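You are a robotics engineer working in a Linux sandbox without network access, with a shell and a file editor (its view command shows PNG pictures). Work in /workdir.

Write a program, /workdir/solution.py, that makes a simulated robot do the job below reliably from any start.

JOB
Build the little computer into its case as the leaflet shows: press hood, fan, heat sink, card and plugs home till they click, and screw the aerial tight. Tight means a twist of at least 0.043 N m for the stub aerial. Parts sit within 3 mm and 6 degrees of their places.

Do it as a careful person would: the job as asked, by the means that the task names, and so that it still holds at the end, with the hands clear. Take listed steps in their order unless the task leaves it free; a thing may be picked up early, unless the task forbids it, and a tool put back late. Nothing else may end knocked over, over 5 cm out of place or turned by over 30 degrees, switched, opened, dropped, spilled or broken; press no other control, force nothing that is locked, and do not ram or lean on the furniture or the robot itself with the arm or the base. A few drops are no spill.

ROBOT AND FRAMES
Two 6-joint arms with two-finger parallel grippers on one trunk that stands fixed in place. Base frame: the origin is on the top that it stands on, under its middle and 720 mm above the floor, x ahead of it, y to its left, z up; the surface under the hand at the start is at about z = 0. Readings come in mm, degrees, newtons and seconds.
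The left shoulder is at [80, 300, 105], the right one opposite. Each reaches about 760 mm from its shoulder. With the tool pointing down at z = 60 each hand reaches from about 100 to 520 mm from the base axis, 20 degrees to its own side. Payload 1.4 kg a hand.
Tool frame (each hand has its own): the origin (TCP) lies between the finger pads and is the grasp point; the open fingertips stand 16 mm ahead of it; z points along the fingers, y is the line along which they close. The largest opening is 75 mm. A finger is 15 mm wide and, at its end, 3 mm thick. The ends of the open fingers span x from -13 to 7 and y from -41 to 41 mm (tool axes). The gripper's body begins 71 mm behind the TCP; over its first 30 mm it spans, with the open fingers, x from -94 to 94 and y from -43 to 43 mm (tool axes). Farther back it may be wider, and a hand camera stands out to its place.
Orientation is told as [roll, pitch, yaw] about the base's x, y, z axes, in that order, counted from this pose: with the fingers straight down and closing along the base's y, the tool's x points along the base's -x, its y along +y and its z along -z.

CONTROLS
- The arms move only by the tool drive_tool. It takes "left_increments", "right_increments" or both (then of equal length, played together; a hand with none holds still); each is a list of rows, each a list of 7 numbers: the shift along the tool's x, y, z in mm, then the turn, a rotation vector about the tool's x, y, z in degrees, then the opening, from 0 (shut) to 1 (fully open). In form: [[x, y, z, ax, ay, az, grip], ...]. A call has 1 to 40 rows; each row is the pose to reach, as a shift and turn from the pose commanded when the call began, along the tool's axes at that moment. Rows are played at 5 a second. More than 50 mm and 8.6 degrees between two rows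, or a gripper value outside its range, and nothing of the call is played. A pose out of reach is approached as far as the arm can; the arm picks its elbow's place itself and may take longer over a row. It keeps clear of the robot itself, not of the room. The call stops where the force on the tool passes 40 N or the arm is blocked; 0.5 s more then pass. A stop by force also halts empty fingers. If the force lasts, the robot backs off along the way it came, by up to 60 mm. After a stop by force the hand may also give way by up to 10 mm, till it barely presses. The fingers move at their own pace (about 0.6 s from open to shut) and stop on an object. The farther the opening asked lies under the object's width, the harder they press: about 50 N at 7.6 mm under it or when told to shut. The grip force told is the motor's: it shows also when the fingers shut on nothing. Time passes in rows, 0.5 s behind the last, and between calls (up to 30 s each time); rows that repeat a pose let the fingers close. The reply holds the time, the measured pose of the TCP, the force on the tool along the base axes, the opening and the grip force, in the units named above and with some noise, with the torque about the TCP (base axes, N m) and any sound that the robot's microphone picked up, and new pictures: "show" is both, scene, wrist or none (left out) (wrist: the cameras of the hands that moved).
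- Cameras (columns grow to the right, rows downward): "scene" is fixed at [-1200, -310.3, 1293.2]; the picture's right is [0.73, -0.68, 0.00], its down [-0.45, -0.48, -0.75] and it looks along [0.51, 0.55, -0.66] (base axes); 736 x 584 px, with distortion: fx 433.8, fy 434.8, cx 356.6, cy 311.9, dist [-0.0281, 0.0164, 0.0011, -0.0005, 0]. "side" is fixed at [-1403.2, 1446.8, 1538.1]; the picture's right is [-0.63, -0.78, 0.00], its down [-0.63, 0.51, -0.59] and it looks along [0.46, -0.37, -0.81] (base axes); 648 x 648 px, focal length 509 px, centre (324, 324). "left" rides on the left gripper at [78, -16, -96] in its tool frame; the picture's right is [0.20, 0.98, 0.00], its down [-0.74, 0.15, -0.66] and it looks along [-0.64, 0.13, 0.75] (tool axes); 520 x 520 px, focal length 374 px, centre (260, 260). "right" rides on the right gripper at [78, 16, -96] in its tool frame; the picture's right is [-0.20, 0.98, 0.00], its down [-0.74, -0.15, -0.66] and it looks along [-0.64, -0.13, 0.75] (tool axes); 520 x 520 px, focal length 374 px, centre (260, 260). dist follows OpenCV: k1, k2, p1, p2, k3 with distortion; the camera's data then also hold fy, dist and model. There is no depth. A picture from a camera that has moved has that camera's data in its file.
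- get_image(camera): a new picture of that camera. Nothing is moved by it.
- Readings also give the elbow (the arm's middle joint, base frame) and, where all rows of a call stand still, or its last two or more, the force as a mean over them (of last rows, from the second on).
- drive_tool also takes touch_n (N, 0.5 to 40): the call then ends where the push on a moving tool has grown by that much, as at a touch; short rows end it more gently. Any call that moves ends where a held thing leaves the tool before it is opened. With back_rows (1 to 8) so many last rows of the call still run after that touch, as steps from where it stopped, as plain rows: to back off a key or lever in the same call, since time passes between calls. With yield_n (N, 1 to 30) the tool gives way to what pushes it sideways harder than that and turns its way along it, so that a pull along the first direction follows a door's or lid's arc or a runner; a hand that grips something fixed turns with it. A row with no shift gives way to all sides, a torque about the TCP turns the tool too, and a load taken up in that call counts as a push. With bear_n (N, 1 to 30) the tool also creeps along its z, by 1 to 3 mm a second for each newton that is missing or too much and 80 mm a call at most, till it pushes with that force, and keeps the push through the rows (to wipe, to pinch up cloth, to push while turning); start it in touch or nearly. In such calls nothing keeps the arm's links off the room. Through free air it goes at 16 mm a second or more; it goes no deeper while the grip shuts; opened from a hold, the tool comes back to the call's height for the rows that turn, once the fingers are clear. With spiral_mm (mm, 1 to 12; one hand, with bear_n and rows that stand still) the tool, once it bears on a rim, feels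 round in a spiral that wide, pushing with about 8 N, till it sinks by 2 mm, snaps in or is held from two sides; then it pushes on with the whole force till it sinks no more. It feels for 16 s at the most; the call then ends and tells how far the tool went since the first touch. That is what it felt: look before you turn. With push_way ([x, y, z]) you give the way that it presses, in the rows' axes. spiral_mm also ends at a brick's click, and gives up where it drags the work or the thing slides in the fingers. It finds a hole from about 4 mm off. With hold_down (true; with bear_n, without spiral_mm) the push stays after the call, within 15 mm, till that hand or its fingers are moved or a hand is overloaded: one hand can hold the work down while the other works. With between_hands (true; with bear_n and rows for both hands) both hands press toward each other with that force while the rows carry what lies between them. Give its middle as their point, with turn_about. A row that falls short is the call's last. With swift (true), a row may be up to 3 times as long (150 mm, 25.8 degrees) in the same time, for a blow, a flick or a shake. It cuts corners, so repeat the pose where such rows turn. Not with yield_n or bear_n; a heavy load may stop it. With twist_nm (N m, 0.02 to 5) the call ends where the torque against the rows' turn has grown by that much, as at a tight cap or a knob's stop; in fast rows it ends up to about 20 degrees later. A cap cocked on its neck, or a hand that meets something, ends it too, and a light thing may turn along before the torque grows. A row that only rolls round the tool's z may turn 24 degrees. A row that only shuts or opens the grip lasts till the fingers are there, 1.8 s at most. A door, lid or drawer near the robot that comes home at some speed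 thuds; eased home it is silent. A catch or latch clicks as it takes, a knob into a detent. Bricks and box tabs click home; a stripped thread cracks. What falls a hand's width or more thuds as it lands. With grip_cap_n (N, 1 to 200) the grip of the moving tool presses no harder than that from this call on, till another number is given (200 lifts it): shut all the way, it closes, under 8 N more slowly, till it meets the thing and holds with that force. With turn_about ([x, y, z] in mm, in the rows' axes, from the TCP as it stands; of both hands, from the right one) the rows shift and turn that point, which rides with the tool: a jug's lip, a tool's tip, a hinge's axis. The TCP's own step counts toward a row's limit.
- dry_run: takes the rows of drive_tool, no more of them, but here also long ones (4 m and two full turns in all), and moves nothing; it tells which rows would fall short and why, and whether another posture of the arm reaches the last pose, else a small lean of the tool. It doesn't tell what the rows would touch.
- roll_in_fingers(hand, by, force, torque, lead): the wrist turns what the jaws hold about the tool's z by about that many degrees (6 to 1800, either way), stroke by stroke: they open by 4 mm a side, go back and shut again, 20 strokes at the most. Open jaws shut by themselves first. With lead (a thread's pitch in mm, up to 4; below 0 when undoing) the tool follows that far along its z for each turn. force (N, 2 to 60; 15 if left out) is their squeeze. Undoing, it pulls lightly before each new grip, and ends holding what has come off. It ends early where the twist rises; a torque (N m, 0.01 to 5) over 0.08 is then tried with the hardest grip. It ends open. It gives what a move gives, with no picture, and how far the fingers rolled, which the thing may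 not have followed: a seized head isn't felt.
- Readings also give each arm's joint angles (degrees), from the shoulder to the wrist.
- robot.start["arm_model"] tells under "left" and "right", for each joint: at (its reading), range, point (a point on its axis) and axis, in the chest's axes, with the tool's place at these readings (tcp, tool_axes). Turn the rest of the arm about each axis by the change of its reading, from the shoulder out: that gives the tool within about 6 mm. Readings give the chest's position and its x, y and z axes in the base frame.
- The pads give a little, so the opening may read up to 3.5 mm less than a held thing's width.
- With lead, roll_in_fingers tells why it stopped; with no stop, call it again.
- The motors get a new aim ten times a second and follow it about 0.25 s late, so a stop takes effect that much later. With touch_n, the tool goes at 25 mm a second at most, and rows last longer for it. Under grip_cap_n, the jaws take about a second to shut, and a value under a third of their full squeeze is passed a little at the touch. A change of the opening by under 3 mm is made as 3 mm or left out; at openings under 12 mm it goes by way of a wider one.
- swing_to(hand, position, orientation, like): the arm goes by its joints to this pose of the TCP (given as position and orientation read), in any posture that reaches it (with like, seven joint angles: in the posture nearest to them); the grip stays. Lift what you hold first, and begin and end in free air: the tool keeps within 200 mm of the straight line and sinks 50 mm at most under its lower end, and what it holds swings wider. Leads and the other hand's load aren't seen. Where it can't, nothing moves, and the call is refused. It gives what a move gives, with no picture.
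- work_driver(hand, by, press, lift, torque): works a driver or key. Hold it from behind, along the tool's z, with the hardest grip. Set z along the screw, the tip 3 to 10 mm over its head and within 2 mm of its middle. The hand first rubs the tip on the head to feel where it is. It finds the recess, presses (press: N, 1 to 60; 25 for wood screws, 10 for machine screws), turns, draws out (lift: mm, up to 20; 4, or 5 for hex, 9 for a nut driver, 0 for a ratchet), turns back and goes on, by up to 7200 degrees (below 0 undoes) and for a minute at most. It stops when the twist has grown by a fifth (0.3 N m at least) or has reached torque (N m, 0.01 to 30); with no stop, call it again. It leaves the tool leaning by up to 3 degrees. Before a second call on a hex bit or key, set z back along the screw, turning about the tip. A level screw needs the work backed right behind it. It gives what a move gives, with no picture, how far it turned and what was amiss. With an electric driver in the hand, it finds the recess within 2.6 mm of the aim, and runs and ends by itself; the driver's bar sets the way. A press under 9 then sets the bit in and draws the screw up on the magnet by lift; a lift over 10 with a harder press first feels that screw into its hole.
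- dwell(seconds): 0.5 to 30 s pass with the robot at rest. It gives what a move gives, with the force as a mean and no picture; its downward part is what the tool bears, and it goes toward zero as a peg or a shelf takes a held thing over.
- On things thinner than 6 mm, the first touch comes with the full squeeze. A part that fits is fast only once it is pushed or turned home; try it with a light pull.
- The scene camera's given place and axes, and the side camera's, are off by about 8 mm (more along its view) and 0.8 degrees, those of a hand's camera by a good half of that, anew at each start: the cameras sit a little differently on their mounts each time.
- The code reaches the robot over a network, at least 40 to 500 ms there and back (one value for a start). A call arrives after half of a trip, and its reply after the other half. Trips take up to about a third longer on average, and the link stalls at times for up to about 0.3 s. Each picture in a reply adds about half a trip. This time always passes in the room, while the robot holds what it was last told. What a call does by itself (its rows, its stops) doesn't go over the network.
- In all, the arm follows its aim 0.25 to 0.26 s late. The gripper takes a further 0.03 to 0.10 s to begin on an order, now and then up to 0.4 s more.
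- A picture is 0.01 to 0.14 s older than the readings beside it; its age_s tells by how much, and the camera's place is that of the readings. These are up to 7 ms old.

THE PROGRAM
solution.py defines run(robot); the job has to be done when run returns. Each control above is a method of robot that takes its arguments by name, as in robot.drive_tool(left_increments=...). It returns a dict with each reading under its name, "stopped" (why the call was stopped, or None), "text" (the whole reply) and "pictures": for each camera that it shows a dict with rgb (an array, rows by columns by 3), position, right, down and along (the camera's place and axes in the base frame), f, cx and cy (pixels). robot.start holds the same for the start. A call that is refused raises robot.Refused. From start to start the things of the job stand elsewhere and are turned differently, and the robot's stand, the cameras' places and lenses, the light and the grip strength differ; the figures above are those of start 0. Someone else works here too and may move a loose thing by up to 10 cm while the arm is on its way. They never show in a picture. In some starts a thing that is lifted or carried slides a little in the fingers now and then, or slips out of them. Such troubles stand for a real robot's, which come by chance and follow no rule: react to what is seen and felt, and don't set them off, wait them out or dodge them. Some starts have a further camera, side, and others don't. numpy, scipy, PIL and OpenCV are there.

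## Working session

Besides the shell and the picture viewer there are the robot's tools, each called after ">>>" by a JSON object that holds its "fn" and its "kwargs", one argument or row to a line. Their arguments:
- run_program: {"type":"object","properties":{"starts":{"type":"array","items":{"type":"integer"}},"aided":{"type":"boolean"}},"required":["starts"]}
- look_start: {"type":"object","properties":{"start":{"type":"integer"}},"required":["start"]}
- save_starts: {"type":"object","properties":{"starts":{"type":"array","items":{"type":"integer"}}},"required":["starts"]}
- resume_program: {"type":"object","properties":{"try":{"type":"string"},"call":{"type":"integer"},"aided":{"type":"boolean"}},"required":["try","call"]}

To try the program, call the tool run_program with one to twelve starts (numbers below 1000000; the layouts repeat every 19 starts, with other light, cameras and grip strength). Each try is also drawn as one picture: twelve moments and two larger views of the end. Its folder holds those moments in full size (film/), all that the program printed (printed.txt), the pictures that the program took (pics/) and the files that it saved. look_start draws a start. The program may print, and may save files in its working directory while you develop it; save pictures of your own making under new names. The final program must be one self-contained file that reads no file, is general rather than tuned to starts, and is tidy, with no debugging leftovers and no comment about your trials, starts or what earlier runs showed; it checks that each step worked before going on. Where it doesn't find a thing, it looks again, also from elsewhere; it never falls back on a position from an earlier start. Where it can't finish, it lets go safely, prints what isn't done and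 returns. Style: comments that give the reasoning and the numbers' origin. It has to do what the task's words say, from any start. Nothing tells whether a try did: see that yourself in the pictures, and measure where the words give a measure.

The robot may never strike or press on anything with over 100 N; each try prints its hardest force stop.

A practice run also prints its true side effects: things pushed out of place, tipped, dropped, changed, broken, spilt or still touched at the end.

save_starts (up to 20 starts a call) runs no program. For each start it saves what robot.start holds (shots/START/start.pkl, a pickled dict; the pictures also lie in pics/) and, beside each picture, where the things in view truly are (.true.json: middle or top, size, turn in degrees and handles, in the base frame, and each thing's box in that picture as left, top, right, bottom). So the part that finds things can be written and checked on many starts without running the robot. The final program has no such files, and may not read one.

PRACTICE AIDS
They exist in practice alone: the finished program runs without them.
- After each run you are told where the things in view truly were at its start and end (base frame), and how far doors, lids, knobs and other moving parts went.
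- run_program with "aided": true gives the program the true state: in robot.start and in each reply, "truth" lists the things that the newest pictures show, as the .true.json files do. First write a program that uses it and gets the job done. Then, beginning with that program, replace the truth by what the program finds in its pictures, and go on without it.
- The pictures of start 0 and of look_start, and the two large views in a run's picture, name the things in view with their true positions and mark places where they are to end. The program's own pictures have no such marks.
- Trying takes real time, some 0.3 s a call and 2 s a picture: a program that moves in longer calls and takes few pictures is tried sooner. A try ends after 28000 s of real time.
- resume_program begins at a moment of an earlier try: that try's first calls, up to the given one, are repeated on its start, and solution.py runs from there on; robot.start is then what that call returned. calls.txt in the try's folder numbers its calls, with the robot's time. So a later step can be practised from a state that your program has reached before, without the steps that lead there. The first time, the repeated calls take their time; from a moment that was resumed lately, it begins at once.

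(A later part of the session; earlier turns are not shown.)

```bash
cd /workdir; cat src/p7_job*
```

```text
# ---------------------------------------------------------------------------------------------
# The job.

class Job(Planner):
    # Where to aim in turn, in the tool's x and y, if a part that looks lined up does not go in.
    # Its place in the fingers is least sure along x, toward the camera.
    ASIDES = ((0, 0), (0, 0), (1, 0), (-1, 0), (0, 0.9), (0, -0.9), (1.9, 0), (-1.9, 0), (1, 1), (-1, -1), (1, -1), (-1, 1))

    def __init__(self, robot):
        super().__init__(robot)
        self.origin = None  # what the held part was taken from, and its pose there
        self.tight = False

    def seat_of(self, plan):
        return self.belief.where(plan.host) @ plan.seat

    def over(self, side, goal, rise, slant=False, **options):
        self.park(OTHER[side])
        self.travel(side, self.above(side, goal, rise, slant), show="wrist", **options)

    def behold(self, side, name):
        """Measures a part and what it stands on; one of the two must be seen."""
        names = self.hosts(name) + [name]
        if not any(self.look(side, *names)):
            raise self.lose(name)

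    # --- Taking a part.

    def straddle(self, part, hold):
        """Brings the open fingers down on both sides of the part; or, for a hold of no width, shut ones onto it."""
        side, belief = hold.side, self.belief
        arm = self.arms[side]  #D
        # The fingers line up just over the part's top, where a landing's swing touches nothing.
        rise, slant, hindered = self.clearing(part, hold, belief.where(part.name)), self.is_loose(part), 0
        self.over(side, belief.where(part.name) @ hold.grasp, rise, slant, grip=hold.width and (hold.width + self.SPARE) / WIDEST)
        for i in range(10):
            self.behold(side, part.name)
            hover = self.reach(side, raised(belief.where(part.name) @ hold.grasp, rise, slant), lean=25, margin=5)
            error = diff(belief.tool_at(side, hover), belief.where(side))
            print("  hover", error.round(2), arm.surprise.round(2))  #D
            if norm(error[:2]) > 1.8 + 0.2 * i or abs(error[2]) > 3 + 0.2 * i or norm(error[3:]) > 1.8 + 0.2 * i:
                self.land(side, hover, slant, show="wrist")
                continue
            for j in range(3):
                self.glide(side, belief.where(part.name) @ hold.grasp, show="wrist")
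                self.behold(side, part.name)
                error = diff(belief.where(part.name) @ hold.grasp, belief.where(side))
                print("  down", error.round(2), arm.surprise.round(2), arm.reply[side + "_ft_force"])  #D
                if part.name in self.fallen:  # the fingertips go right down to the table, and may meet it 3 mm early
                    upward = (belief.where(part.name) @ hold.grasp)[2, :3]
                    error[:3] -= upward * np.clip(upward @ error[:3], 0, 3)
                if norm(error[:2]) < 2.6 + 0.4 * j + 0.1 * i and abs(error[2]) < 2.5 + 0.6 * j and norm(error[3:]) < 4:
                    return
                if norm(error[:3]) > (5 if j else 8) or abs(error[1]) > 5:  # the hand stands on something
                    hindered += 1
                    break
            self.withdraw(side, part.name)
            if hindered > 1:
                break
        if part.name in self.fallen:  # it may not lie as it seemed to
            self.merits[part.name] = 0.0
        raise Trouble(f"the fingers do not get round the {part.name}")

    def check_grip(self, side):
        """The pads give, so the opening reads up to 3.5 mm less than the part's width."""
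        opening = self.arms[side].opening
        if not self.hold.width - 4.2 < opening < self.hold.width + 3.5:
            raise Trouble(f"the fingers stand {opening} mm apart, for a part of {self.hold.width}")

    def check_hold(self, plan):
        self.check_grip(plan.hold.side)
        if norm(diff(plan.hold.grasp, self.present_hold().grasp)[3:]) > 8:
            raise Slid(f"the {self.held[plan.hold.side]} has turned in the fingers")

    def pick(self, part, hold):
        side, arm, belief = hold.side, self.arms[hold.side], self.belief
        self.hold = hold
        self.straddle(part, hold)
        self.origin = belief.parent[part.name], belief.local[part.name]
        arm.drive([arm.aim] * 2, grip=0, grip_cap_n=200, show="wrist")
        if arm.opening < 1 and self.look(side, part.name) == [False]:
            self.fall(part.name)
        self.check_grip(side)
        belief.attach(part.name, side)
        self.held[side] = part.name
        self.fallen.pop(part.name, None)
        self.stir(part.name, self.CLOSING)
        self.look(side, part.name)
        self.glide(side, raised(belief.where(side), 25, self.origin[0] == "table"), show="wrist")
        self.check_grip(side)
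        self.stir(part.name, self.LOADED)
        self.look(side, part.name)
        print("  lifted", arm.opening, diff(inv(hold.grasp), belief.local[part.name]).round(2), arm.surprise.round(2))  #D

    def drag(self, part):
        """Draws a part out of a spot where no hand can take it, pressing on it with the shut
        fingers' rubber. Tells whether there was a way to."""
        self.hold, shift = self.choose_drag(part) or (None, None)
        if not self.hold:
            return False
        print("DRAG", part.name, self.hold.side, round(self.hold.lean), shift.round())  #D
        side, arm = self.hold.side, self.arms[self.hold.side]
        self.straddle(part, self.hold)
        rows = [arm.joints] * 3 + self.line_to(side, pose(shift) @ self.belief.where(side), 5)
        self.bear(side, [row + arm.load(row, TIPS, 8) for row in rows])
        self.belief.local[part.name], self.failed = pose(shift) @ self.belief.local[part.name], []
        self.relax(side)
        self.withdraw(side, part.name)
        return True

    def stir(self, name, spread):
        self.belief.loosen(name, self.in_fingers(name, spread))
        self.stirred.add(name)

    # --- Putting it in.

    def offset(self, part, plan):
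        """Looks how far the part is from its seat, in the seat's axes; also tells whether both were seen."""
        side, root = plan.hold.side, self.root(plan.host)
        around = [name for name in ("hood", root, "board") if name == root or root == "base" and name in self.seated]
        self.check_grip(side)
        *place, load = self.look(side, *around, part.name)
        if False in place and True not in place:
            raise self.lose(root)
        self.check_hold(plan)
        error = diff(self.seat_of(plan), self.belief.where(part.name))
        print("  offset", part.name, error.round(2), place, load, self.arms[side].surprise.round(2), self.arms[side].reply[side + "_ft_force"], self.arms[side].reply["time_s"])  #D
        return error, any(place) and load is not False

    def line_up(self, part, plan, aside):
        """Brings the held part to hang where the shoulder alone will swing it onto its place, and
        returns its height. Each landing scatters by about 0.6 mm, so it is repeated until one is good."""
        side, arm, belief = plan.hold.side, self.arms[plan.hold.side], self.belief
        hover, low, unseen = part.lead + self.HOVER, False, 0
        for i in range(16):
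            (error, seen), local = self.offset(part, plan), belief.local[part.name]
            goal = flat(*belief.where(side)[:2, :2] @ aside) @ self.seat_of(plan) @ flat(z=part.lead)
            passing = flat(*belief.where(plan.host)[:2, :2] @ part.inward) @ goal
            miss = diff(goal, belief.tool_at(side, arm.swing(arm.joints, local[:3, 3], error[2] - part.lead)) @ local)
            if part.turns == ROUND:
                miss[5] = 0
            print("  miss", miss.round(2))  #D
            if seen and norm(miss[:2]) < part.play + 0.04 * i and abs(error[2] - hover) < 3 and norm(miss[3:]) < 1.2 + 0.08 * i:
                return error[2]
            unseen += not seen
            if unseen > 3:
                raise Trouble(f"the {part.name} and its place are not both in view")
            # The first landing at a new place may be 5 mm off, so it keeps clear of everything;
            # a part that has come to rest on something, or is not seen, goes back up there.
            if low:
                ready = error[2] < hover + 3.5 and arm.push() < 6
            else:
                ready = error[2] < part.clear + 6 and norm(diff(passing, belief.where(part.name))[:2]) < 2.5 + 0.15 * i
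            if seen and ready:
                joints = arm.swing(self.reach(side, (goal if low else passing) @ inv(local), 3, 3), local[:3, 3], -self.HOVER)
            else:
                joints = self.reach(side, flat(z=part.clear - part.lead) @ passing @ inv(local), 8, 4)
            low = seen and ready
            self.land(side, joints, show="wrist")
        raise Trouble(f"the {part.name} does not come to hang over its place")

    def touched(self, plan):
        """A touch may shift the base or the holder on the table."""
        if plan.host != "table":
            self.belief.loosen(self.root(plan.host), (0.3, 0.3, 0.02, 0.02, 0.02, 0.2))

    def dip(self, plan, drop):
        """Lowers the held part by the shoulder alone: several joints would not keep in step. Where
        it meets something, each mm that is left over presses with about 0.7 N."""
        side, arm = plan.hold.side, self.arms[plan.hold.side]
        rows = [arm.swing(arm.aimed(), self.foot(side), d) for d in np.linspace(0, drop, int(drop / 3) + 2)[1:]]
        self.bear(side, rows + rows[-1:] * 2, show="wrist")
        self.touched(plan)

    def lower(self, plan, height):
        """Sinks the held part to this height over its seat at 20 mm a second, and lets it bear with about 4 N."""
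        side, arm = plan.hold.side, self.arms[plan.hold.side]
        local = self.belief.local[self.held[side]]
        rows = self.line_to(side, flat(z=height - 1) @ self.seat_of(plan) @ inv(local), 4)
        self.bear(side, rows + [rows[-1] + arm.load(rows[-1], local[:3, 3], 3)] * 3, show="wrist")
        self.touched(plan)

    def press(self, plan):
        """Presses the held part straight down, harder and harder, until something clicks.
        Push fits need up to 24 N; the gears' give costs a tenth of what is asked."""
        side, arm = plan.hold.side, self.arms[plan.hold.side]
        clicks, start = arm.clicks, arm.joints
        for low, high in ((4, 20), (20, 27), (27, 34)):
            loads = [arm.load(start, self.foot(side), force) for force in (*np.linspace(low, high, 5)[1:], high, high)]
            self.bear(side, [start + load + arm.LAG * np.clip(load, -1, 1) for load in loads])
            print("  press", high, arm.reply[side + "_ft_force"], (arm.joints - start).round(1))  #D
            if arm.clicks > clicks or arm.reply["stopped"]:
                break
        self.touched(plan)
        self.stir(self.held[side], self.LOADED)

    def relax(self, side):
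        """Takes the push off, or the hand would plunge when it lets go."""
        for _ in range(3):
            self.bear(side, [self.arms[side].joints] * 2, show="wrist")
            print("  relaxed", self.arms[side].reply[side + "_ft_force"])  #D
            if self.arms[side].push() < 6:
                break

    def insert(self, part, plan):
        """Puts the held part on its pins, socket or stud, and presses it till it clicks."""
        side, arm, belief = plan.hold.side, self.arms[plan.hold.side], self.belief
        snaps, rest = (part.clicks, part.rest) if plan.host == part.host else (False, 0)
        self.check_hold(plan)
        self.over(side, self.seat_of(plan) @ self.present_hold().grasp, part.clear)
        clicks = arm.clicks
        # Seen from low down, a slim upright part measures up to 1.3 mm further from the camera than it is.
        eye = carry(plan.hold.grasp, belief.local[side + " eye"][:3, 3])
        bias = np.interp(np.degrees(np.arctan2(eye[2], norm(eye[:2]))), (45, 66), (1.3, 0)) * (part.name in IN_HOLDER)
        for aside in np.array(self.ASIDES) - (bias, 0):
            self.stir(part.name, self.LOADED)
            height = self.line_up(part, plan, aside)
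            self.dip(plan, height - part.lead + 6)
            error, _ = self.offset(part, plan)
            print("  DIPPED", part.name, aside, error.round(1))  #D
            if error[2] < part.caught and norm(error[:2]) < 4:
                if part.lead > 6 and error[2] > rest + 1.5:
                    self.lower(plan, rest)
                if snaps and arm.clicks == clicks:
                    self.press(plan)
                self.relax(side)
                if snaps and arm.clicks > clicks:
                    return
                # A click may go unheard: a part that has borne the hardest push is home
                # if it is seen far lower than it would stand beside its pins or socket.
                error, seen = self.offset(part, plan)
                if (seen and error[2] < part.lead / 4) if snaps else error[2] < rest + 3:
                    return
            print("RETRY", part.name)  #D
            self.glide(side, flat(z=part.clear - error[2]) @ belief.where(side), show="wrist")
        raise Trouble(f"the {part.name} does not go in")

    # --- Letting go.

    def withdraw(self, side, name):
        """Draws the open fingers up clear of the part."""
        tool, top = self.belief.where(side), PARTS[name].shape.heights(self.belief.where(name))[1]
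        self.glide(side, raised(tool, top + 15 - carry(tool, TIPS)[2], self.is_loose(PARTS[name])), show="wrist")

    def release(self, side, host):
        arm, belief, name = self.arms[side], self.belief, self.held[side]
        belief.attach(name, host)
        belief.loosen(name, self.play_of(name) / 4)
        self.held[side] = None
        arm.drive([arm.aim] * 2, grip=(self.hold.width + 7) / WIDEST)
        self.withdraw(side, name)

    def settle(self, part, plan):
        """Lets go of a part that is home. One that has clicked is fast; the others must be seen to stay."""
        side, home = plan.hold.side, plan.seat @ flat(z=part.rest)
        self.seated.append(part.name)
        self.release(side, part.host)
        seen = self.look(side, *self.hosts(part.name), part.name)[-1]
        error = diff(home, self.belief.local[part.name])
        print("  settled", part.name, seen, error.round(1))  #D
        if not part.clicks and (seen is False or max(norm(error[:2]), error[2]) > 3 or norm(error[3:5 if part.turns == ROUND else 6]) > 6):
            self.seated.remove(part.name)
            if seen is False:
                self.fall(part.name)
            raise Trouble(f"the {part.name} has not stayed in its place")
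        self.belief.put(part.name, part.host, home, (0.3, 0.3, 0.2, 0.3, 0.3, 0.4))

    def stand(self, part, plan):
        """Brings the held part down on the table."""
        side, belief = plan.hold.side, self.belief
        self.check_hold(plan)
        self.over(side, plan.seat @ self.present_hold().grasp, 25)
        for height in (25, 14):
            self.look(side, part.name)
            self.check_hold(plan)
            self.land(side, self.reach(side, flat(z=height) @ plan.seat @ self.present_hold().grasp), show="wrist")
        # With nothing else in view the table's height is in doubt by some mm, so the part is felt down.
        for depth in (2, 6, 10):
            self.lower(plan, -depth)
            print("  set down", depth, diff(self.seat_of(plan), belief.where(part.name)).round(1), self.arms[side].push())  #D
            if belief.where(part.name)[2, 3] > plan.seat[2, 3] - depth:
                break
        self.relax(side)

    def set_down(self, part, plan):
        """Leaves the held part on the table, or back in the holder."""
        (self.stand if plan.host == "table" else self.insert)(part, plan)
        self.release(plan.hold.side, plan.host)
        if plan.host == "table" and tilt_of(plan.seat) > 4:
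            self.fall(part.name)
        elif plan.host == "table":
            self.stand_on_table(part.name, self.belief.where(part.name), 5)
            self.merits[part.name] = self.FOUND

    def put_back(self):
        """Leaves whatever is held where it was taken from."""
        for name in filter(None, self.held.values()):
            self.set_down(PARTS[name], Plan(0, self.present_hold(), *self.origin))

    # --- The aerial.

    def round_aerial(self, side, yaw):
        """A hold 2 mm further from the fingers' straight edge than usual: once tight, the aerial tends to roll off it."""
        return Hold(side, flat(0, 0, PARTS["aerial"].holds[0][2] + 2, yaw) @ DOWN @ pose((2, 0, 0) - TIPS), 10.8)

    def stroke_room(self):
        """The hand, and the yaws from and to which it can best turn round the aerial: up to 160 degrees."""
        at, options = self.belief.where("aerial"), []
        for side in self.arms:
            eases = [self.ease(PARTS["aerial"], self.round_aerial(side, yaw), at, 0, self.SPARE, self.EASY) for yaw in range(0, 360, 20)] * 2
            for first, count in itertools.product(range(18), range(2, 9)):
                least = min(eases[first:first + count + 1])
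                if least > -np.inf:
                    options.append((count + least / 4, side, 20 * (first + count), 20 * first))
        if not options:
            raise Trouble("no hand can turn round the aerial")
        return max(options)[1:]

    def stroke(self, side, grasps, squeeze):
        """One stroke clockwise with a light push, and back with open fingers. Returns the twist at
        its end, or None if the fingers have come off; with no squeeze, that is the wrist's own friction."""
        arm, belief = self.arms[side], self.belief
        poses = [belief.where("aerial") @ grasp for grasp in grasps]
        if squeeze:
            arm.drive([arm.aim] * 2, grip=0, grip_cap_n=squeeze)
            self.check_grip(side)
        whole = self.bear(side, [row + arm.load(row, TIPS, 3 * bool(squeeze)) for row in self.rows_through(side, poses[1:])])
        twist = arm.reply[side + "_wrist_torque"][2] if whole and arm.opening > self.hold.width - 2.5 else None
        print("  stroke", squeeze, twist, arm.opening, arm.reply[side + "_ft_force"])  #D
        self.bear(side, [arm.joints])
        arm.drive([arm.aim] * 2, grip=(self.hold.width + 11) / WIDEST)
        rows = self.rows_through(side, poses[-2::-1])
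        self.play(side, rows, rows[-1:] * 3, show="wrist")
        belief.loosen("aerial", (0.1, 0.1, 0.4, 0.3, 0.3, 0))
        self.look(side, "base", "hood", "aerial")
        print("  back", diff(poses[0], belief.where(side)).round(1), arm.surprise.round(2), belief.local["aerial"][:3, 3].round(1))  #D
        return twist

    def screw(self):
        """Turns the aerial down stroke by stroke; its thread has three turns. The fingers limit the
        twist: squeezing with about 24 N they slip on it at some 0.12 N m, far under what strips it."""
        side, start, end = self.stroke_room()
        grasps = [self.round_aerial(side, yaw).grasp for yaw in np.linspace(start, end, int(np.ceil((start - end) / 7)) + 1)]
        self.hold = self.round_aerial(side, start)
        self.straddle(PARTS["aerial"], self.hold)
        # The wrist's friction is 0.035 N m as a rule, and each reading scatters by 0.015. So two of
        # the last three strokes must show well over the 0.043 that is asked.
        friction, twists = max(self.stroke(side, grasps, 0) or 0, 0.035), []
        for turned in range(0, 8 * 360, start - end):
            twist = self.stroke(side, grasps, 20 if turned < 6 * 360 else 40)
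            twists += [] if twist is None else [twist - friction]
            if len(twists) > 1 and min(twists[-1], max(twists[-3:-1])) > 0.075:
                self.tight = True
                break
        self.withdraw(side, "aerial")
        print("SCREWED", turned, friction, np.round(twists, 2))  #D
        if not self.tight:
            raise Trouble("the aerial does not get tight")

    # --- From the first look to the last.

    def begin(self):
        for side in self.arms:
            self.see_fingers(side, self.picture(side))
        for side in self.arms:
            self.play(side, [self.PARKED])
        self.survey()
        self.robot.mark(self, "surveyed")  #D

    def advance(self, part):
        """Brings one part from wherever it is into its place."""
        for _ in range(6):
            self.locate(part.name)
            if part.name in self.seated:
                break
            plan = self.choose(part)
            if not plan and part.name in self.held.values():
                self.put_back()
                continue
            # It is stuck if hold after hold has gone wrong, or if there is none even after a second search.
            stuck = len(self.failed) in (5, 8) if plan else part.name in self.missed
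            if stuck and self.is_loose(part) and self.drag(part) or not plan:
                raise self.lose(part.name, f"no hand could take the {part.name} where it lay")
            print("PLAN", part.name, plan.hold.side, plan.hold.width, round(plan.hold.lean), plan.host, round(plan.merit, 1), *(["tilt", round(tilt_of(plan.seat))] if tilt_of(plan.seat) > 1 else []))  #D
            if part.name not in self.held.values():
                self.pick(part, plan.hold)
                self.robot.mark(self, part.name[:4] + "_picked")  #D
            if plan.host == "table":
                self.shunned.append(plan.seat[:2, 3])  # and so it stays, if trouble comes between
                self.set_down(part, plan)
                self.shunned.pop()
            else:
                self.insert(part, plan)
                self.settle(part, plan)
                self.robot.mark(self, part.name[:4] + "_done")  #D
        if part.name not in self.seated:
            raise Trouble(f"the {part.name} finds no place to be taken from")
        if part.name == "aerial":
            self.screw()

    def recover(self):
        """Gets the hands out of trouble, and up into free air. Where the robot itself is in the way
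        of that, the next route will lead round it."""
        for side, arm in self.arms.items():
            name = self.held[side]
            arm.steady()
            if name:
                arm.drive([arm.aim] * 3)  # fingers that have lost their part take a moment to shut
                if arm.opening < self.hold.width - 4.2:
                    self.held[side] = None
                    self.fall(name)
                    self.robot.mark(self, "dropped")  #D
            elif self.hold and self.hold.side == side and arm.grip < 0.01 < arm.opening - 1:
                arm.drive([arm.aim] * 2, grip=(self.hold.width + self.SPARE) / WIDEST)
            up = self.leg(side, arm.joints, 140)
            if self.belief.where(side)[2, 3] < 135 and self.is_open(side, up):
                self.play(side, up)

    def install(self, part):
        self.hold, self.failed, self.shunned = None, [], []
        for attempt in range(12):
            try:
                if attempt:
                    self.recover()
                return self.advance(part)
            except Lost:
                raise
            except Trouble as trouble:
                print(f"Trouble with the {part.name}: {trouble}.")
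                if self.hold and not isinstance(trouble, (Missing, Slid)):
                    self.failed.append(self.hold)
        raise Trouble(f"the {part.name} has failed twelve times")

    def finish(self):
        """Leaves the hands empty and clear, as far as that can be done safely."""
        for action in (self.recover, self.put_back, lambda: self.park("left"), lambda: self.park("right")):
            try:
                action()
            except Trouble as trouble:
                print(f"While clearing the hands: {trouble}.")


def run(robot):
    job = Job(robot)
    parts = [part for part in PARTS.values() if part.host]
    try:
        job.begin()
        for part in parts:
            job.install(part)
    except Trouble as trouble:
        print(f"Giving up: {trouble}.")
    job.finish()
    undone = [f"the {part.name} is not in its place" for part in parts if part.name not in job.seated]
    undone += [] if job.tight else ["the aerial is not tight"]
    print("Not done: " + "; ".join(undone) + "." if undone else "Done: all parts are in, and the aerial is tight.")
```

```bash
cd /workdir; cat src/p4_cell.py
```

```text
# ---------------------------------------------------------------------------------------------
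# The parts, in the leaflet's order.

@dataclass
class Part:
    name: str
    shape: Shape
    host: str = None      # what it goes onto ...
    seat: tuple = None    # ... and where, in the host's frame
    turns: tuple = (0,)   # the yaws in which it fits there
    clear: float = 0.0    # how far over its seat it is well clear of everything
    lead: float = 0.0     # how far over its seat it stays when it misses its pins, socket or stud
    caught: float = 0.0   # how far it must have sunk to be pressed; sink, card and plugs hardly sink unpressed
    play: float = 0.7     # how well it is lined up: about half of what its chamfers catch
    holds: tuple = ()     # x, y, height of the fingertips, yaw of the closing line from y, width
    clicks: bool = True
    rest: float = 0.0     # how far over its seat it is let go
    inward: tuple = (0, 0)  # how far beside its seat it passes the rim of the hood's window


HALVES, QUARTERS, ROUND = (0, 180), (0, 90, 180, 270), tuple(range(0, 360, 30))
PARTS = {part.name: part for part in (
    Part("base", base_shape()),
    Part("holder", holder_shape()),
    # The board lies too flat to take by its edges: its two USB sockets make a handle.
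    Part("board", board_shape(), "base", (0, 0, 15.9), (0,), 22, 6.5, 3.7, 0.8,
         ((22, -9.5, 7, 0, 25.7), (22, -8.5, 6.5, 90, 16)), clicks=False),
    Part("heat sink", sink_shape(), "board", (-18, -8, 1.9), QUARTERS, 19, 4, 4, 0.55, ((0, 0, 5, 0, 22), (0, 0, 5, 90, 22))),
    Part("card", card_shape(), "board", (-14, 19, 1.9), HALVES, 21, 5.5, 7.5, 0.6, ((0, 0, 14, 0, 4.7), (0, 0, 15, 90, 33))),
    Part("hood", hood_shape(), "base", (0, 0, 10), (0,), 24, 8, 5.5, 0.9, ((0, 0, 24, 0, 58.7),)),
    Part("fan", fan_shape(), "hood", (-18, -8, 37.8), QUARTERS, 21, 5.3, 3.7, 0.55, ((0, 0, 4, 0, 34), (0, 0, 4, 90, 34))),
    Part("aerial", aerial_shape(), "board", (26, 18, 8.7), ROUND, 28, 7, 4.2, 0.6,
         tuple((0, 0, 41, yaw, 10.8) for yaw in ROUND[:6]), clicks=False, rest=3, inward=(0, -2.5)),
    Part("receiver", plug_shape(49.3), "board", (22.05, 0, 2.9), HALVES, 28, 11, 11.5, 0.6,
         ((0, 0, 35, 90, 18), (0, 0, 35, 0, 8.5)), inward=(1.5, 0)),
    Part("stick", plug_shape(57.3), "board", (22.05, -17, 2.9), HALVES, 28, 11, 11.5, 0.6,
         ((0, 0, 43, 90, 18), (0, 0, 43, 0, 8.5)), inward=(1.5, 0)),
)}
IN_HOLDER = {"aerial": (30.2, 20, 11.8), "receiver": (28, -20, 12), "stick": (-28, -20, 12)}
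OTHER = {"left": "right", "right": "left"}
TIPS = np.array([-1.5, 0, 16])  # the middle of the fingers' ends, in the tool's frame
PADS = np.array([-1.5, 0, 10])  # the middle of the patch that holds a part
# The robot itself: a mast that leans back from a round foot, and the two arms' stands.
TRUNK = (Shape().turned((0, 0), [(0, 104), (60, 104)]).turned((0, 0), [(60, 80), (100, 80)])
         .hull([level(circle(46), (-2, 0), 100), level(circle(46), (-90, 0), 600)])
         .turned((60, 300), [(0, 70), (100, 70)]).turned((60, -300), [(0, 70), (100, 70)]).done(6))


# ---------------------------------------------------------------------------------------------
# The robot at its table: seeing, and getting about.

class Cell:
    GOOD = 0.45            # the least score of a true fit; false ones of small shapes reach 0.4
    FAIR = 0.33            # enough for a held part and the dark aerial: they often stand against something as dark
    OVERHEAD = 80          # the things about that are not modelled are lower than this
    PARKED = np.array([-15, -10, 104, 80, 90, 0])  # high up and drawn in
    # Maps of the table have cells of 5 mm, with these middles.
    MAP = np.stack(np.meshgrid(np.arange(-200, 801, 5.0), np.arange(-900, 901, 5.0), indexing="ij"), -1)
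    # How a part may move in the fingers, in the tool's axes: as they shut, and as its load changes.
    CLOSING = (0.4, 1.5, 0.3, 1, 0.7, 1.5)
    LOADED = (0.3, 0.25, 0.5, 0.7, 1, 0.3)

    def __init__(self, robot):
        self.robot = robot
        self.arms = {side: Arm(robot, side) for side in ("left", "right")}
        self.belief = Belief(self.arms)
        self.held = {side: None for side in self.arms}
        self.seated = []
        self.stirred = set()  # held parts that may have moved in the fingers since they were measured
        self.fallen = {}      # loose parts that may lie any way up, and whether each is propped on something
        self.clutter = np.full(self.MAP.shape[:2], -np.inf)  # how high unknown things may stand

    def known(self):
        return [name for name in PARTS if name in self.belief.parent]

    def picture(self, side):
        """The picture that came with the arm's last move, or else a new one."""
        arm = self.arms[side]
        if side not in arm.reply["pictures"]:
            arm.reply["pictures"] = self.robot.get_image(camera=side)["pictures"]
        self.belief.moved(side)
        return Picture(arm.reply["pictures"][side])

    def hiders(self, side, but):
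        """What may hide a shape from this camera, each grown by the doubt about its place."""
        to_eye = inv(self.belief.where(side + " eye"))
        things = [(PARTS[name].shape, to_eye @ self.belief.where(name), 0.3) for name in self.known() if name != but]
        opening = self.arms[side].opening + (3 if self.held[side] == but else 0)  # the pads sink into a held part
        return things + [(hand_shape(round(opening)), to_eye @ self.belief.where(side), 0.8)]

    def see_fingers(self, side, picture):
        """The open fingers show how the camera sits on its hand."""
        at, slopes = self.belief.relative(side + " eye", side)
        fit = picture.search(hand_shape(self.arms[side].opening), at, slopes @ self.belief.cov @ slopes.T, [])
        if fit.score > 0.5:
            self.belief.learn(side + " eye", side, fit, np.diag(np.square((0.3, 0.3, 0.3, 0.5, 0.5, 0.5))))
        return fit.score > 0.5

    def in_fingers(self, name, spread):
        to_part = adjoint(inv(self.belief.local[name]) @ pose(PADS))
        return to_part @ np.diag(np.square(spread)) @ to_part.T

    def on_table(self, name, spread):
        """The covariance of a loose part whose middle is in doubt by so much, in the table's axes."""
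        at = self.belief.local[name]
        to_part = adjoint(inv(at) @ pose(carry(at, PARTS[name].shape.middle)))
        return to_part @ np.diag(np.square(spread)) @ to_part.T

    def play_of(self, name):
        """How the part may have got away from where it is believed to be, as a covariance."""
        parent, at = self.belief.parent[name], self.belief.where(name)
        if parent in self.arms:
            # It slides down, and turns about the closing line as far as its weight has a lever.
            tool = self.belief.where(parent)
            lever = np.cross(carry(at, PARTS[name].shape.middle) - carry(tool, PADS), tool[:3, 1])[2]
            down = np.r_[at[2, :3], 0, 0, 0]
            return self.in_fingers(name, (0.4, 0.3, 0.4, 0.7, 0.7 + 0.25 * abs(lever), 0.7)) + 16 * np.outer(down, down)
        if name in self.fallen:
            return self.on_table(name, (4, 4, 1, 3, 3, 4) if self.fallen[name] else (5, 5, 0.1, 0.2, 0.2, 5))
        return np.diag(np.square((6, 6, 0.1, 0.05, 0.05, 4) if parent == "table" else (1, 1, 2, 1.5, 1.5, 2)))

    def floor_of(self, name, at):
        """A fit's least error. Rounded edges and highlights shift an outline by some 0.2 mm, which
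        on a small part looks like a large change of distance or tilt."""
        shape = PARTS[name].shape
        ray = (inv(at)[:3, 3] - shape.middle) * 0.25 / shape.radius
        floor = np.diag(np.square([0.1] * 3 + [np.degrees(0.15 / shape.radius)] * 3))
        floor[:3, :3] += np.outer(ray, ray)
        floor[5, 5] += 1e4 * (PARTS[name].turns == ROUND)  # nothing shows a round part's yaw
        to_origin = adjoint(pose(shape.middle))
        return to_origin @ floor @ to_origin.T * (3 if self.belief.parent[name] in self.arms else 6 if name in self.fallen else 1)

    def escapes(self, name):
        """Larger moves than play_of allows: a held part swings about the closing line, and one in
        the holder may have been tipped till it leans on its socket or peg, at 12 degrees."""
        if self.belief.parent[name] in self.arms:
            local = self.belief.local[name]
            return [inv(local) @ about(PADS, (0, angle, 0)) @ local for angle in range(-56, 57, 7)]
        tips = [tip for tip in itertools.product(range(-12, 13, 6), repeat=2) if norm(tip) < 14]
        return [about(np.array([0, 0, 3]), (*tip, 0)) for tip in tips] if self.belief.parent[name] == "holder" else []

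    def see_wide(self, picture, name, at, cov, others, fit):
        """Searches further afield, and takes a clearly better fit to mean that the part has moved."""
        belief, shape = self.belief, PARTS[name].shape
        mover = "base" if name in self.seated else name  # what is in its place moves only with the case
        held = belief.parent[name] in self.arms
        moves, play = self.escapes(name) if fit.score < (self.FAIR if held else 0.55) else [], self.play_of(mover)
        if moves:
            play = play + (self.in_fingers(name, (2, 0, 0, 0, 3, 0)) if held else np.diag([0, 0, 0, 4, 4, 0]))
        across = adjoint(belief.relative(name, mover)[0])
        found = [(picture.search(shape, at @ move, cov + across @ play @ across.T, others), move) for move in [np.eye(4)] + moves]
        wide, move = max(found, key=lambda pair: pair[0].score)
        # A held part that has not moved is found within 2.3 pixels; a small slide is in reach of the first fit too.
        slid = held and picture.apart(shape, at, fit.at) > 2.5
        needed = max(fit.score + (-0.03 if slid else 0.07), self.GOOD)
        if wide.score < needed or wide.pixels < 0.6 * fit.pixels or picture.apart(shape, at, wide.at) < 1.5:
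            return fit
        belief.local[name] = belief.local[name] @ move
        belief.loosen(mover, play)
        self.stirred.add(name)
        print("   WIDE", name)  #D
        return wide

    def see(self, side, picture, name):
        """Measures a part. Tells whether it is there, or None if too little of its place is in view."""
        belief, shape, eye = self.belief, PARTS[name].shape, side + " eye"
        at, slopes = belief.relative(eye, name)
        cov, others = slopes @ belief.cov @ slopes.T, self.hiders(side, name)
        held, shown = self.held[side] == name, picture.shown(shape, at, others)
        share = shown / max(picture.shown(shape, at, others[-1:] if held else []), 1)
        self.last = name, NO_FIT, others, at  #D
        if shown < 80:
            return None
        fit = picture.search(shape, at, cov + np.diag([0.04] * 6), others, keep=2)
        # Partly hidden, a small part can be taken for one that is further off and tilted.
        measurable = share > 0.85 or not held
        doubtful = fit.score < 0.75 or held and picture.apart(shape, at, fit.at) > 2.5
        if doubtful and measurable and (name not in self.seated or name == "hood"):
            fit = self.see_wide(picture, name, at, cov, others, fit)
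        self.last = name, fit, others, at  #D
        if fit.score < (self.FAIR if held or name == "aerial" else self.GOOD):
            return False if share > 0.3 else None
        # A held part shows the same side in every picture: a second look would only repeat the errors.
        if not held or name in self.stirred and measurable:
            belief.learn(eye, name, fit, self.floor_of(name, at))
            self.stirred.discard(name)
        return True

    def look(self, side, *names):
        """Measures the parts in a new picture; returns what see tells of each."""
        picture = self.picture(side)
        return [self.see(side, picture, name) for name in names]

    def obstacles(self, but=()):
        loads = self.held.values()
        return [(PARTS[name].shape, self.belief.where(name)) for name in self.known()
                if name not in but and name not in loads] + [(TRUNK, np.eye(4))]

    def cells(self, points):
        index = np.round((points[..., :2] - self.MAP[0, 0]) / 5).astype(int)
        return tuple(np.moveaxis(np.clip(index, 0, np.subtract(self.MAP.shape[:2], 1)), -1, 0))

    def intrusion(self, points):
        """How deep the points may reach into unknown things."""
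        return (self.clutter[self.cells(points)] - points[:, 2]).max()

    def is_free(self, side, way, floor, wary):
        """Whether the hand and its load keep over the floor, and 12 mm clear of all, at these joint angles."""
        moving = [(hand_shape(round(self.arms[side].opening)), np.eye(4))]
        if self.held[side]:
            moving.append((PARTS[self.held[side]].shape, self.belief.local[self.held[side]]))
        things = self.obstacles() + [(hand_shape(75), self.belief.where(OTHER[side]))]
        for joints in way:
            tool = self.belief.tool_at(side, joints)
            for shape, local in moving:
                at = tool @ local
                points = carry(at, shape.sparse)
                if points[:, 2].min() < floor or wary and self.intrusion(points) > -10:
                    return False
                if any(gap(shape, at, other, other_at, 12) < (12 if wary else 3) for other, other_at in things):
                    return False
        return True

    def is_open(self, side, stops):
        """Whether the robot itself leaves the arm room to move through these stops."""
        arm = self.arms[side]
        return arm.passes([arm.forward(joints) for joints in arm.through([arm.aimed()] + stops)])

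    def climb(self, side, joints, height, slant=False):
        """Joint angles up from these, until the tool is at this height. Far out, the wrist's
        range ends, and the tool leans."""
        way, tool = [joints], self.belief.tool_at(side, joints)
        rise = height - tool[2, 3]
        for up in np.linspace(0, rise, int(np.ceil(rise / 25)) + 1)[1:] if rise > 1 else ():
            joints = self.belief.joints_for(side, raised(tool, up, slant), joints, margin=4)
            if joints is None:
                break
            way.append(joints)
        return way

    def leg(self, side, joints, height):
        """The climb at either end of a route. A hand leans to get into a tight or far place,
        and best leaves it along its fingers, where nothing is in the way of that."""
        if self.belief.tool_at(side, joints)[2, 2] > -0.99:
            way = self.climb(side, joints, height, slant=True)
            if self.is_free(side, way[1:], 0, True):
                return way
        return self.climb(side, joints, height)

    def route(self, side, end):
        """A way to these joint angles: up, across at the least height that is free, and down.
        It is given as the stops between which all joints move evenly."""
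        arm, refusals = self.arms[side], 0
        far = norm(arm.tool[:2, 3] - arm.forward(end)[:2, 3]) > 40
        floor = self.OVERHEAD if far else 10
        for wary, height in itertools.product((True, False), range(100 if far else 40, 280, 20)):
            up, down = self.leg(side, arm.joints, height), self.leg(side, end, height)[::-1]
            if not self.is_free(side, [up[-1], down[0]], floor, wary):
                continue
            middle = (up[-1] + down[0]) / 2
            # Straight, drawn in, further out, or by the arm's own side.
            for bend in ([], [middle + (0, -15, 8, 0, 0, 0)], [middle + (0, 12, -16, 0, 0, 0)], [np.r_[self.PARKED[:5], middle[5]]]):
                across = [up[-1]] + bend + [down[0]]
                if min(map(arm.slack, bend), default=1) > 0 and self.is_free(side, arm.through(across, 25), floor, wary):
                    # The arm runs 0.25 s behind and would cut the corners: it waits a row at each.
                    stops = up[1:] + up[1:][-1:] + across[1:] + down[:-1][:1] + down[1:]
                    if self.is_open(side, stops):
                        return stops
                    refusals += 1
            if refusals > 7:
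                break
        raise Trouble(f"no free way for the {side} arm")

    def play(self, side, stops, last=(), **options):
        """Moves through the stops, then plays the rows last."""
        arm = self.arms[side]
        if not arm.follow(arm.through([arm.aimed()] + stops) + list(last), **options):
            raise Trouble(f"the {side} arm was stopped: {arm.reply['stopped'] or 'out of reach'}")

    def reach(self, side, goal, lean=2.0, margin=1):
        """Joint angles for a pose. To keep them so far from their limits, the tool may lean so much about its foot."""
        joints, aim = self.belief.joints_for(side, goal), goal
        if joints is None or self.arms[side].slack(joints) < margin - 0.5:
            joints = self.arms[side].guess(goal) if joints is None else joints
            for _ in range(2):
                joints = self.belief.joints_for(side, aim, joints, margin)
                if joints is None:
                    break
                aim = pose(carry(goal, self.foot(side)) - carry(self.belief.tool_at(side, joints), self.foot(side))) @ aim
        if joints is None or norm(diff(goal, self.belief.tool_at(side, joints))[3:]) > lean:
            raise Trouble(f"the {side} arm cannot reach {goal[:3, 3].round()}")
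        return joints

    def above(self, side, goal, rise, slant):
        """Joint angles from which the hand sees the goal, and can come down to it."""
        return self.climb(side, self.reach(side, goal), max(goal[2, 3] + rise + 15, 100), slant)[-1]

    def travel(self, side, joints, **options):
        self.play(side, self.route(side, joints), [joints] * 2, **options)

    def park(self, side):
        if np.abs(self.arms[side].joints - self.PARKED).max() > 5:
            self.travel(side, self.PARKED)

    def foot(self, side):
        """The point of the tool that comes down first: under the held part, or the fingertips."""
        return self.belief.local[self.held[side]][:3, 3] if self.held[side] else TIPS

    def land(self, side, joints, slant=False, **options):
        """A short, exact move; or a plain one, where the robot itself leaves no room for the run-up."""
        arm = self.arms[side]
        rows = arm.landing(joints, self.foot(side))
        if not arm.passes([arm.forward(q) for q in rows]):
            return self.glide(side, self.belief.tool_at(side, joints), **options)
        rise = self.belief.where(side)[2, 3] - self.belief.tool_at(side, rows[0])[2, 3]
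        stops = self.climb(side, joints, self.belief.tool_at(side, joints)[2, 3] + rise, slant)[:0:-1] if rise > 15 else []
        self.play(side, stops + rows[:1], rows[1:], exact=True, **options)

    def rows_through(self, side, poses):
        arm = self.arms[side]
        way = [arm.joints]
        for goal in poses:
            joints = self.belief.joints_for(side, goal, way[-1], margin=2)
            way.append(way[-1] if joints is None else joints)
        return list(arm.leading(np.array(way)))

    def line_to(self, side, goal, stride):
        start = self.belief.where(side)
        shift = diff(start, goal)
        count = int(np.ceil(max(norm(shift[:3]) / stride, norm(shift[3:]) / 4, 1)))
        return self.rows_through(side, [start @ step(shift * (i + 1) / count) for i in range(count)])

    def glide(self, side, goal, stride=8, **options):
        """A straight move at close quarters."""
        rows = self.line_to(side, goal, stride)
        self.play(side, rows[:1], rows[1:] + rows[-1:] * 2, **options)

    def bear(self, side, rows, **options):
        """Plays rows in touch with something, where the joints' lag tells nothing of the aim."""
        arm = self.arms[side]
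        return arm.drive([arm.forward(joints) for joints in arm.through([arm.aimed()] + rows)], **options)
```

```bash
cd /workdir; cat src/p6_plan.py
```

```text
# ---------------------------------------------------------------------------------------------
# Choosing a hand and a hold.

@dataclass(eq=False)
class Hold:
    side: str
    grasp: np.ndarray  # the tool in the part's frame
    width: float
    flaw: float = 0.0  # what speaks against it in itself

    @property
    def lean(self):
        """The angle between the fingers and the part's way down."""
        return 180 - tilt_of(self.grasp)

    def hand(self, spare=0):
        return hand_shape(min(round(self.width + spare), 75))


@dataclass
class Plan:
    merit: float
    hold: Hold
    host: str         # what the part is put on ...
    seat: np.ndarray  # ... and where


class Planner(Seeker):
    EASY = 12.0   # the slack that leaves nothing to wish for, where a part has to be lined up
    SPARE = 14    # how much wider than a part the fingers open to take it
    HOVER = 4.5   # how far over its pins, socket or stud a part is lined up
    LEANING = 0.2  # the ease that a degree of lean costs, in taking and again in pressing
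    # A closer look may change the joints' angles by up to this much; the arm should have room for most of it.
    SWAY = np.array([(a, 0, 0, 0, b, 0) for a in (1.3, -1.3) for b in (2.5, -2.5)]
                    + [(0, 1.3, 2, 2.5, 0, 0), (0, -1.3, 2, 2.5, 0, 0), (0, 1.3, -2, -2.5, 0, 0)])

    def __init__(self, robot):
        super().__init__(robot)
        self.hold = None  # the last one that was taken
        self.failed = []  # the holds that went wrong with the present part
        self.shunned = []  # and the spots where it could not be set down

    def holds(self, part):
        # Beyond 35 degrees of lean the gripper's body or its camera would come down on the table.
        # Short of that, a hold 4 mm higher may get them over a neighbour.
        leans = [(0, 0)] + [(sign * lean, up) for lean, up in ((10, 0), (20, 0), (28, 0), (35, 0), (26, 4), (30, 4)) for sign in (1, -1)]
        for side, (x, y, z, yaw, width), flip, (lean, up) in itertools.product(self.arms, part.holds, HALVES, leans):
            # A leaning finger's end dips by half its width times the sine.
            tips = flat(x, y, z + up + 6.3 * abs(np.sin(np.radians(lean))), yaw + flip)
            yield Hold(side, tips @ DOWN @ pose(turn=(0, lean, 0)) @ pose(-TIPS), width, flaw=up)

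    def rescues(self, part, at):
        """The holds from any side, for a part that lies at this pose. Low ones just touch what it lies on."""
        floor = part.shape.heights(at)[0] - 0.5
        for (x, y, z, yaw, width), flip, lean in itertools.product(part.holds, HALVES, range(-175, 180, 7)):
            tool = at @ flat(x, y, z + 6, yaw + flip) @ DOWN @ pose(turn=(0, lean, 0)) @ pose(-PADS)
            sunk = max(floor - carry(tool, TIPS + level(oblong(12.6, width + self.SPARE), 0, 0))[:, 2].min(), 0)
            holds = [Hold(side, inv(at) @ raised(tool, sunk), width) for side in self.arms]
            hand = holds[0].hand(self.SPARE)
            if tilt_of(tool) > 125 and sunk < 8 and gap(hand, holds[0].grasp, part.shape, np.eye(4), 2) > 1:
                yield from holds

    def present_hold(self):
        return Hold(self.hold.side, inv(self.belief.local[self.held[self.hold.side]]), self.hold.width)

    def blame(self, hold):
        """What speaks against a hold: its flaw, its lean, and that it or one like it has gone wrong."""
        likes = [norm(diff(old.grasp, hold.grasp)[3:]) for old in self.failed if old.side == hold.side]
        return hold.flaw + self.LEANING * hold.lean + np.interp(likes, (0, 40), (7, 0)).sum()

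    def ease(self, part, hold, at, rise, spare, enough=6.0):
        """How well the hand stands with the part at this pose, and rise over it: 0 at best, and minus
        infinity where it cannot. It wants enough slack in each joint (degrees) and half as much room (mm)."""
        arm, tool, least = self.arms[hold.side], at @ hold.grasp, enough
        hands = hold.hand(), hold.hand(spare)
        if hands[1].heights(tool)[0] < min(part.shape.heights(at)[0], 0) - 1.5:
            return -np.inf
        for up in (rise, 0):
            joints = self.belief.joints_for(hold.side, raised(tool, up))
            least = min(least, arm.slack(joints) - 1)
            if least <= 0:
                return -np.inf
        least = min(least, (158 - joints[2]) / 3)  # a tightly folded arm is near its own stand
        least = min(least, 2 * min(gap(hand, tool, *other, 8) for other in self.obstacles([part.name]) for hand in hands) - 1)
        # The map takes shadows for things too, so it only speaks against a pose, and rules none out.
        return least - enough - 0.4 * max(self.intrusion(carry(tool, hands[1].sparse)) + 8, 0) if least > 0 else -np.inf

    def hidden(self, part, hold, at):
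        """The share of the held part that other things hide from the hand's camera at this pose."""
        eye, points = (at @ hold.grasp @ self.belief.local[hold.side + " eye"])[:3, 3], carry(at, part.shape.sparse)
        return np.any([other.hides(carry(inv(m), eye), carry(inv(m), points)) for other, m in self.obstacles([part.name])], 0).mean()

    def is_loose(self, part):
        return self.belief.parent[part.name] == "table"

    def clearing(self, part, hold, at):
        """How far the hand must rise from a hold for its fingers to be 8 mm over the part at this pose."""
        return part.shape.heights(at)[1] + 8 - carry(at @ hold.grasp, TIPS)[2]

    def gets_there(self, hold, at, rise, slant, sway):
        """Asks the arm whether it can come to work on a part at this pose, and from rise over it.
        Only the arm knows how near it comes to its own stand, the mast and the other arm."""
        side, arm, goal = hold.side, self.arms[hold.side], at @ hold.grasp

        def passes(stops, way=()):
            return arm.passes([arm.forward(q) for q in arm.through([arm.aimed()] + stops, 150, 25) + list(way)])

        try:
            top, hover = self.above(side, goal, rise, slant), self.reach(side, raised(goal, rise, slant), 25, 5)
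            way = np.vstack([hover, hover + sway * self.SWAY, self.reach(side, goal) + sway * self.SWAY])
            way = np.clip(way, arm.limits[0] + 1, arm.limits[1] - 1)
            # A route takes long to find, so first the straight way is tried, if it is open.
            return (passes([top], way) or not passes([top])) and passes(self.route(side, top), way)
        except Trouble:
            return False

    def takes(self, part):
        """The holds by which the part can be taken as it stands, with their merits, the best first."""
        if part.name in self.held.values():
            return [(0.0, self.present_hold())]
        at = self.belief.where(part.name)
        holds = self.rescues(part, at) if part.name in self.fallen else self.holds(part)
        takes = [(self.ease(part, hold, at, 20, self.SPARE) - self.blame(hold), hold) for hold in holds]
        return sorted((take for take in takes if take[0] > -np.inf), key=lambda take: -take[0])

    def seatings(self, part, takes):
        """The plans that put the part in its place by one of these holds, the best first."""
        plans = []
        for (merit, hold), turn in itertools.product([take for take in takes if take[1].lean < 38], part.turns):
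            seat = flat(*part.seat, turn)
            ease = self.ease(part, hold, self.belief.where(part.host) @ seat, part.clear, 6, self.EASY)
            if ease > -np.inf:
                hidden = self.hidden(part, hold, self.belief.where(part.host) @ flat(z=part.clear) @ seat)
                plans.append(Plan(merit + ease - self.LEANING * hold.lean - 20 * hidden, hold, part.host, seat))
        return sorted(plans, key=lambda plan: -plan.merit)

    def rest_for(self, part, hold):
        """The most upright attitude in which this hold can set the part on the table. None if, let go
        so, it would not tip onto its foot, or from upside down at least onto its side."""
        shape, tilt = part.shape, tilt_of(self.belief.where(part.name))
        foot = np.abs(shape.points[shape.points[:, 2] < 0.5, :2]).max(0).min()
        most = 0.7 * np.degrees(np.arctan2(foot, shape.middle[2])) if tilt < 103 else min(tilt - 15, 110)
        for angle in sorted(range(-180, 180, 3), key=abs):
            at = shape.resting(pose(turn=angle * hold.grasp[:3, 1]))
            if abs(angle) > most and part.name not in self.held.values():
                break
            if hold.hand(7).heights(at @ hold.grasp)[0] > -1:
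                return at
        return None

    def free_spots(self, part, rest):
        """Places and yaws on the table with 15 mm of bare table round the part resting so, the nearest first."""
        things, spots = self.obstacles([part.name]), dots(range(120, 461, 30), np.arange(*self.span(40), 30))
        spots = spots[norm(np.abs(spots) - (60, 300)) > 170]
        for spot in self.shunned:
            spots = spots[norm(spots - spot) > 50]
        size = np.ptp(carry(rest, part.shape.points), axis=0) + 30
        floor = level(dots(*(np.linspace(-s / 2, s / 2, int(s / 8) + 2) for s in size[:2])), (0, 0), 0)
        for spot, yaw in itertools.product(spots[np.argsort(norm(spots - self.middle_of(part.name)[:2]))], range(0, 360, 30)):
            at = flat(*spot, 0, yaw)
            if self.intrusion(carry(at, floor)) < 0 and all(gap(part.shape, at @ rest, *other, 20) >= 20 for other in things):
                yield at

    def relays(self, part, firsts, seconds, rest):
        """Plans that set the part down by one of the first holds, where it comes to rest so that
        one of the second holds can take it; each with that hold and pose. They come as the spots do, the
        easy ones at once and the others at the end."""
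        others = []
        for spot in self.free_spots(part, rest) if firsts and seconds else ():
            puts = [(self.ease(part, hold, spot @ at, 25, 7), merit, hold, spot @ at) for merit, hold, at in firsts]
            puts = [put for put in puts if put[0] > -5]
            takes = [(self.ease(part, hold, spot @ rest, 20, self.SPARE), merit, hold) for merit, hold in seconds if puts]
            for (put, merit, hold, at), (take, second_merit, second) in itertools.product(puts, takes):
                relay = Plan(merit + put + take + second_merit, hold, "table", at), second, spot @ rest
                if relay[0].merit > firsts[0][0] + seconds[0][0] - 1:
                    yield relay
                elif take > -5:
                    others.append(relay)
        yield from sorted(others, key=lambda other: -other[0].merit)

    def best_plan(self, part, sway):
        """A wrist rolls only 118 degrees each way, so a part that fits one way round may have to be
        set down and taken again; that is also worth it for much more ease. A fallen part is taken
        with a lean toward its top and set down with the opposite lean, which turns it by up to 90 degrees."""
        here = self.belief.where(part.name)

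        @functools.cache
        def can_take(hold):
            return self.held[hold.side] or self.gets_there(hold, here, self.clearing(part, hold, here), self.is_loose(part), sway)

        def can_put(plan, room=sway):
            return self.gets_there(plan.hold, self.belief.where(plan.host) @ plan.seat, part.clear, False, room)

        def first(count, items, test):
            return list(itertools.islice(filter(test, items), count))

        # A part in a hold that has gone wrong is taken anew; if it is too slim to stand safely, from where it was.
        takes, spent = self.takes(part), part.name in self.held.values() and self.hold in self.failed
        direct = next((plan for plan in self.seatings(part, takes) if not spent and can_take(plan.hold) and can_put(plan)), None)
        if part.name in IN_HOLDER and (direct or spent) or direct and direct.merit > -10:
            return direct
        rest, seconds = part.shape.resting(np.eye(4)), []
        firsts = first(3, (take + (self.rest_for(part, take[1]),) for take in takes), lambda take: take[2] is not None and can_take(take[1]))
        if firsts:
            seatings = self.seatings(part, [(-self.blame(hold), hold) for hold in self.holds(part)])
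            seconds = [(plan.merit, plan.hold) for plan in first(4, seatings, can_put)]
        elif part.name in self.fallen:  # no hand can lean far enough here, so it is laid elsewhere first
            rest = part.shape.resting(here)
            firsts = first(3, (take + (rest,) for take in takes), lambda take: can_take(take[1]))
            rescues = [hold for hold in self.rescues(part, rest) if hold.hand().heights(rest @ hold.grasp)[0] > -1.5]
            rescues.sort(key=lambda hold: hold.lean)
            seconds = [(0.0, hold) for hold in first(8, rescues, lambda hold: self.rest_for(part, hold) is not None)]
        for relay, second, at in itertools.islice(self.relays(part, firsts, seconds, rest), 40):
            if direct and relay.merit < direct.merit + 4:
                break
            # There are spots enough to ask twice the room, for feeling the part down.
            if can_put(relay, 2 * sway) and self.gets_there(second, at, self.clearing(part, second, at), True, sway):
                return relay
        return direct

    def choose(self, part):
        for side in self.arms:
            self.park(side)
        best = None
        for sway, cost in ((0.7, 0), (0.35, 3), (0.1, 7)):
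            plan = self.best_plan(part, sway)
            if plan and (not best or plan.merit - cost > best.merit):
                best = Plan(plan.merit - cost, plan.hold, plan.host, plan.seat)
                print("SWAY", sway)  #D
            if best and best.merit > -12 - cost:
                break
        return best

    def choose_drag(self, part):
        """A hold with the fingertips on top of the part, and a shift toward open table. None if there is none."""
        at, things, options = self.belief.where(part.name), self.obstacles([part.name]), []
        top = flat(*self.middle_of(part.name)[:2], part.shape.heights(at)[1] + 1)

        def room(shift):
            there = pose(shift) @ at
            return min(gap(part.shape, there, *thing, 60) for thing in things) - 2 * max(self.intrusion(carry(there, part.shape.sparse)), 0)

        shifts = [shift for shift in level(circle(120, 12), 0, 0) if min(room(shift / 4), room(shift / 2)) > min(room(0 * shift), 5) - 1]
        for side, yaw, lean in itertools.product(self.arms, range(0, 360, 30), (0, 20, -20, 35, -35)):
            hold = Hold(side, inv(at) @ top @ flat(yaw=yaw) @ DOWN @ pose(turn=(0, lean, 0)) @ pose(-TIPS), 0)
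            merit = self.ease(part, hold, at, 20, 0) - self.blame(hold)
            for shift in shifts if merit > -np.inf else ():
                eases = [self.ease(part, hold, pose(shift * share) @ at, 20, 0) for share in (0.5, 1)]
                options.append((merit + min(eases) + room(shift) / 4, hold, shift))
        for merit, hold, shift in sorted(options, key=lambda option: -option[0])[:30]:
            if merit > -np.inf and all(self.gets_there(hold, pose(shift * share) @ at, 10, True, 0.35) for share in (0, 1)):
                return hold, shift
        return None
```

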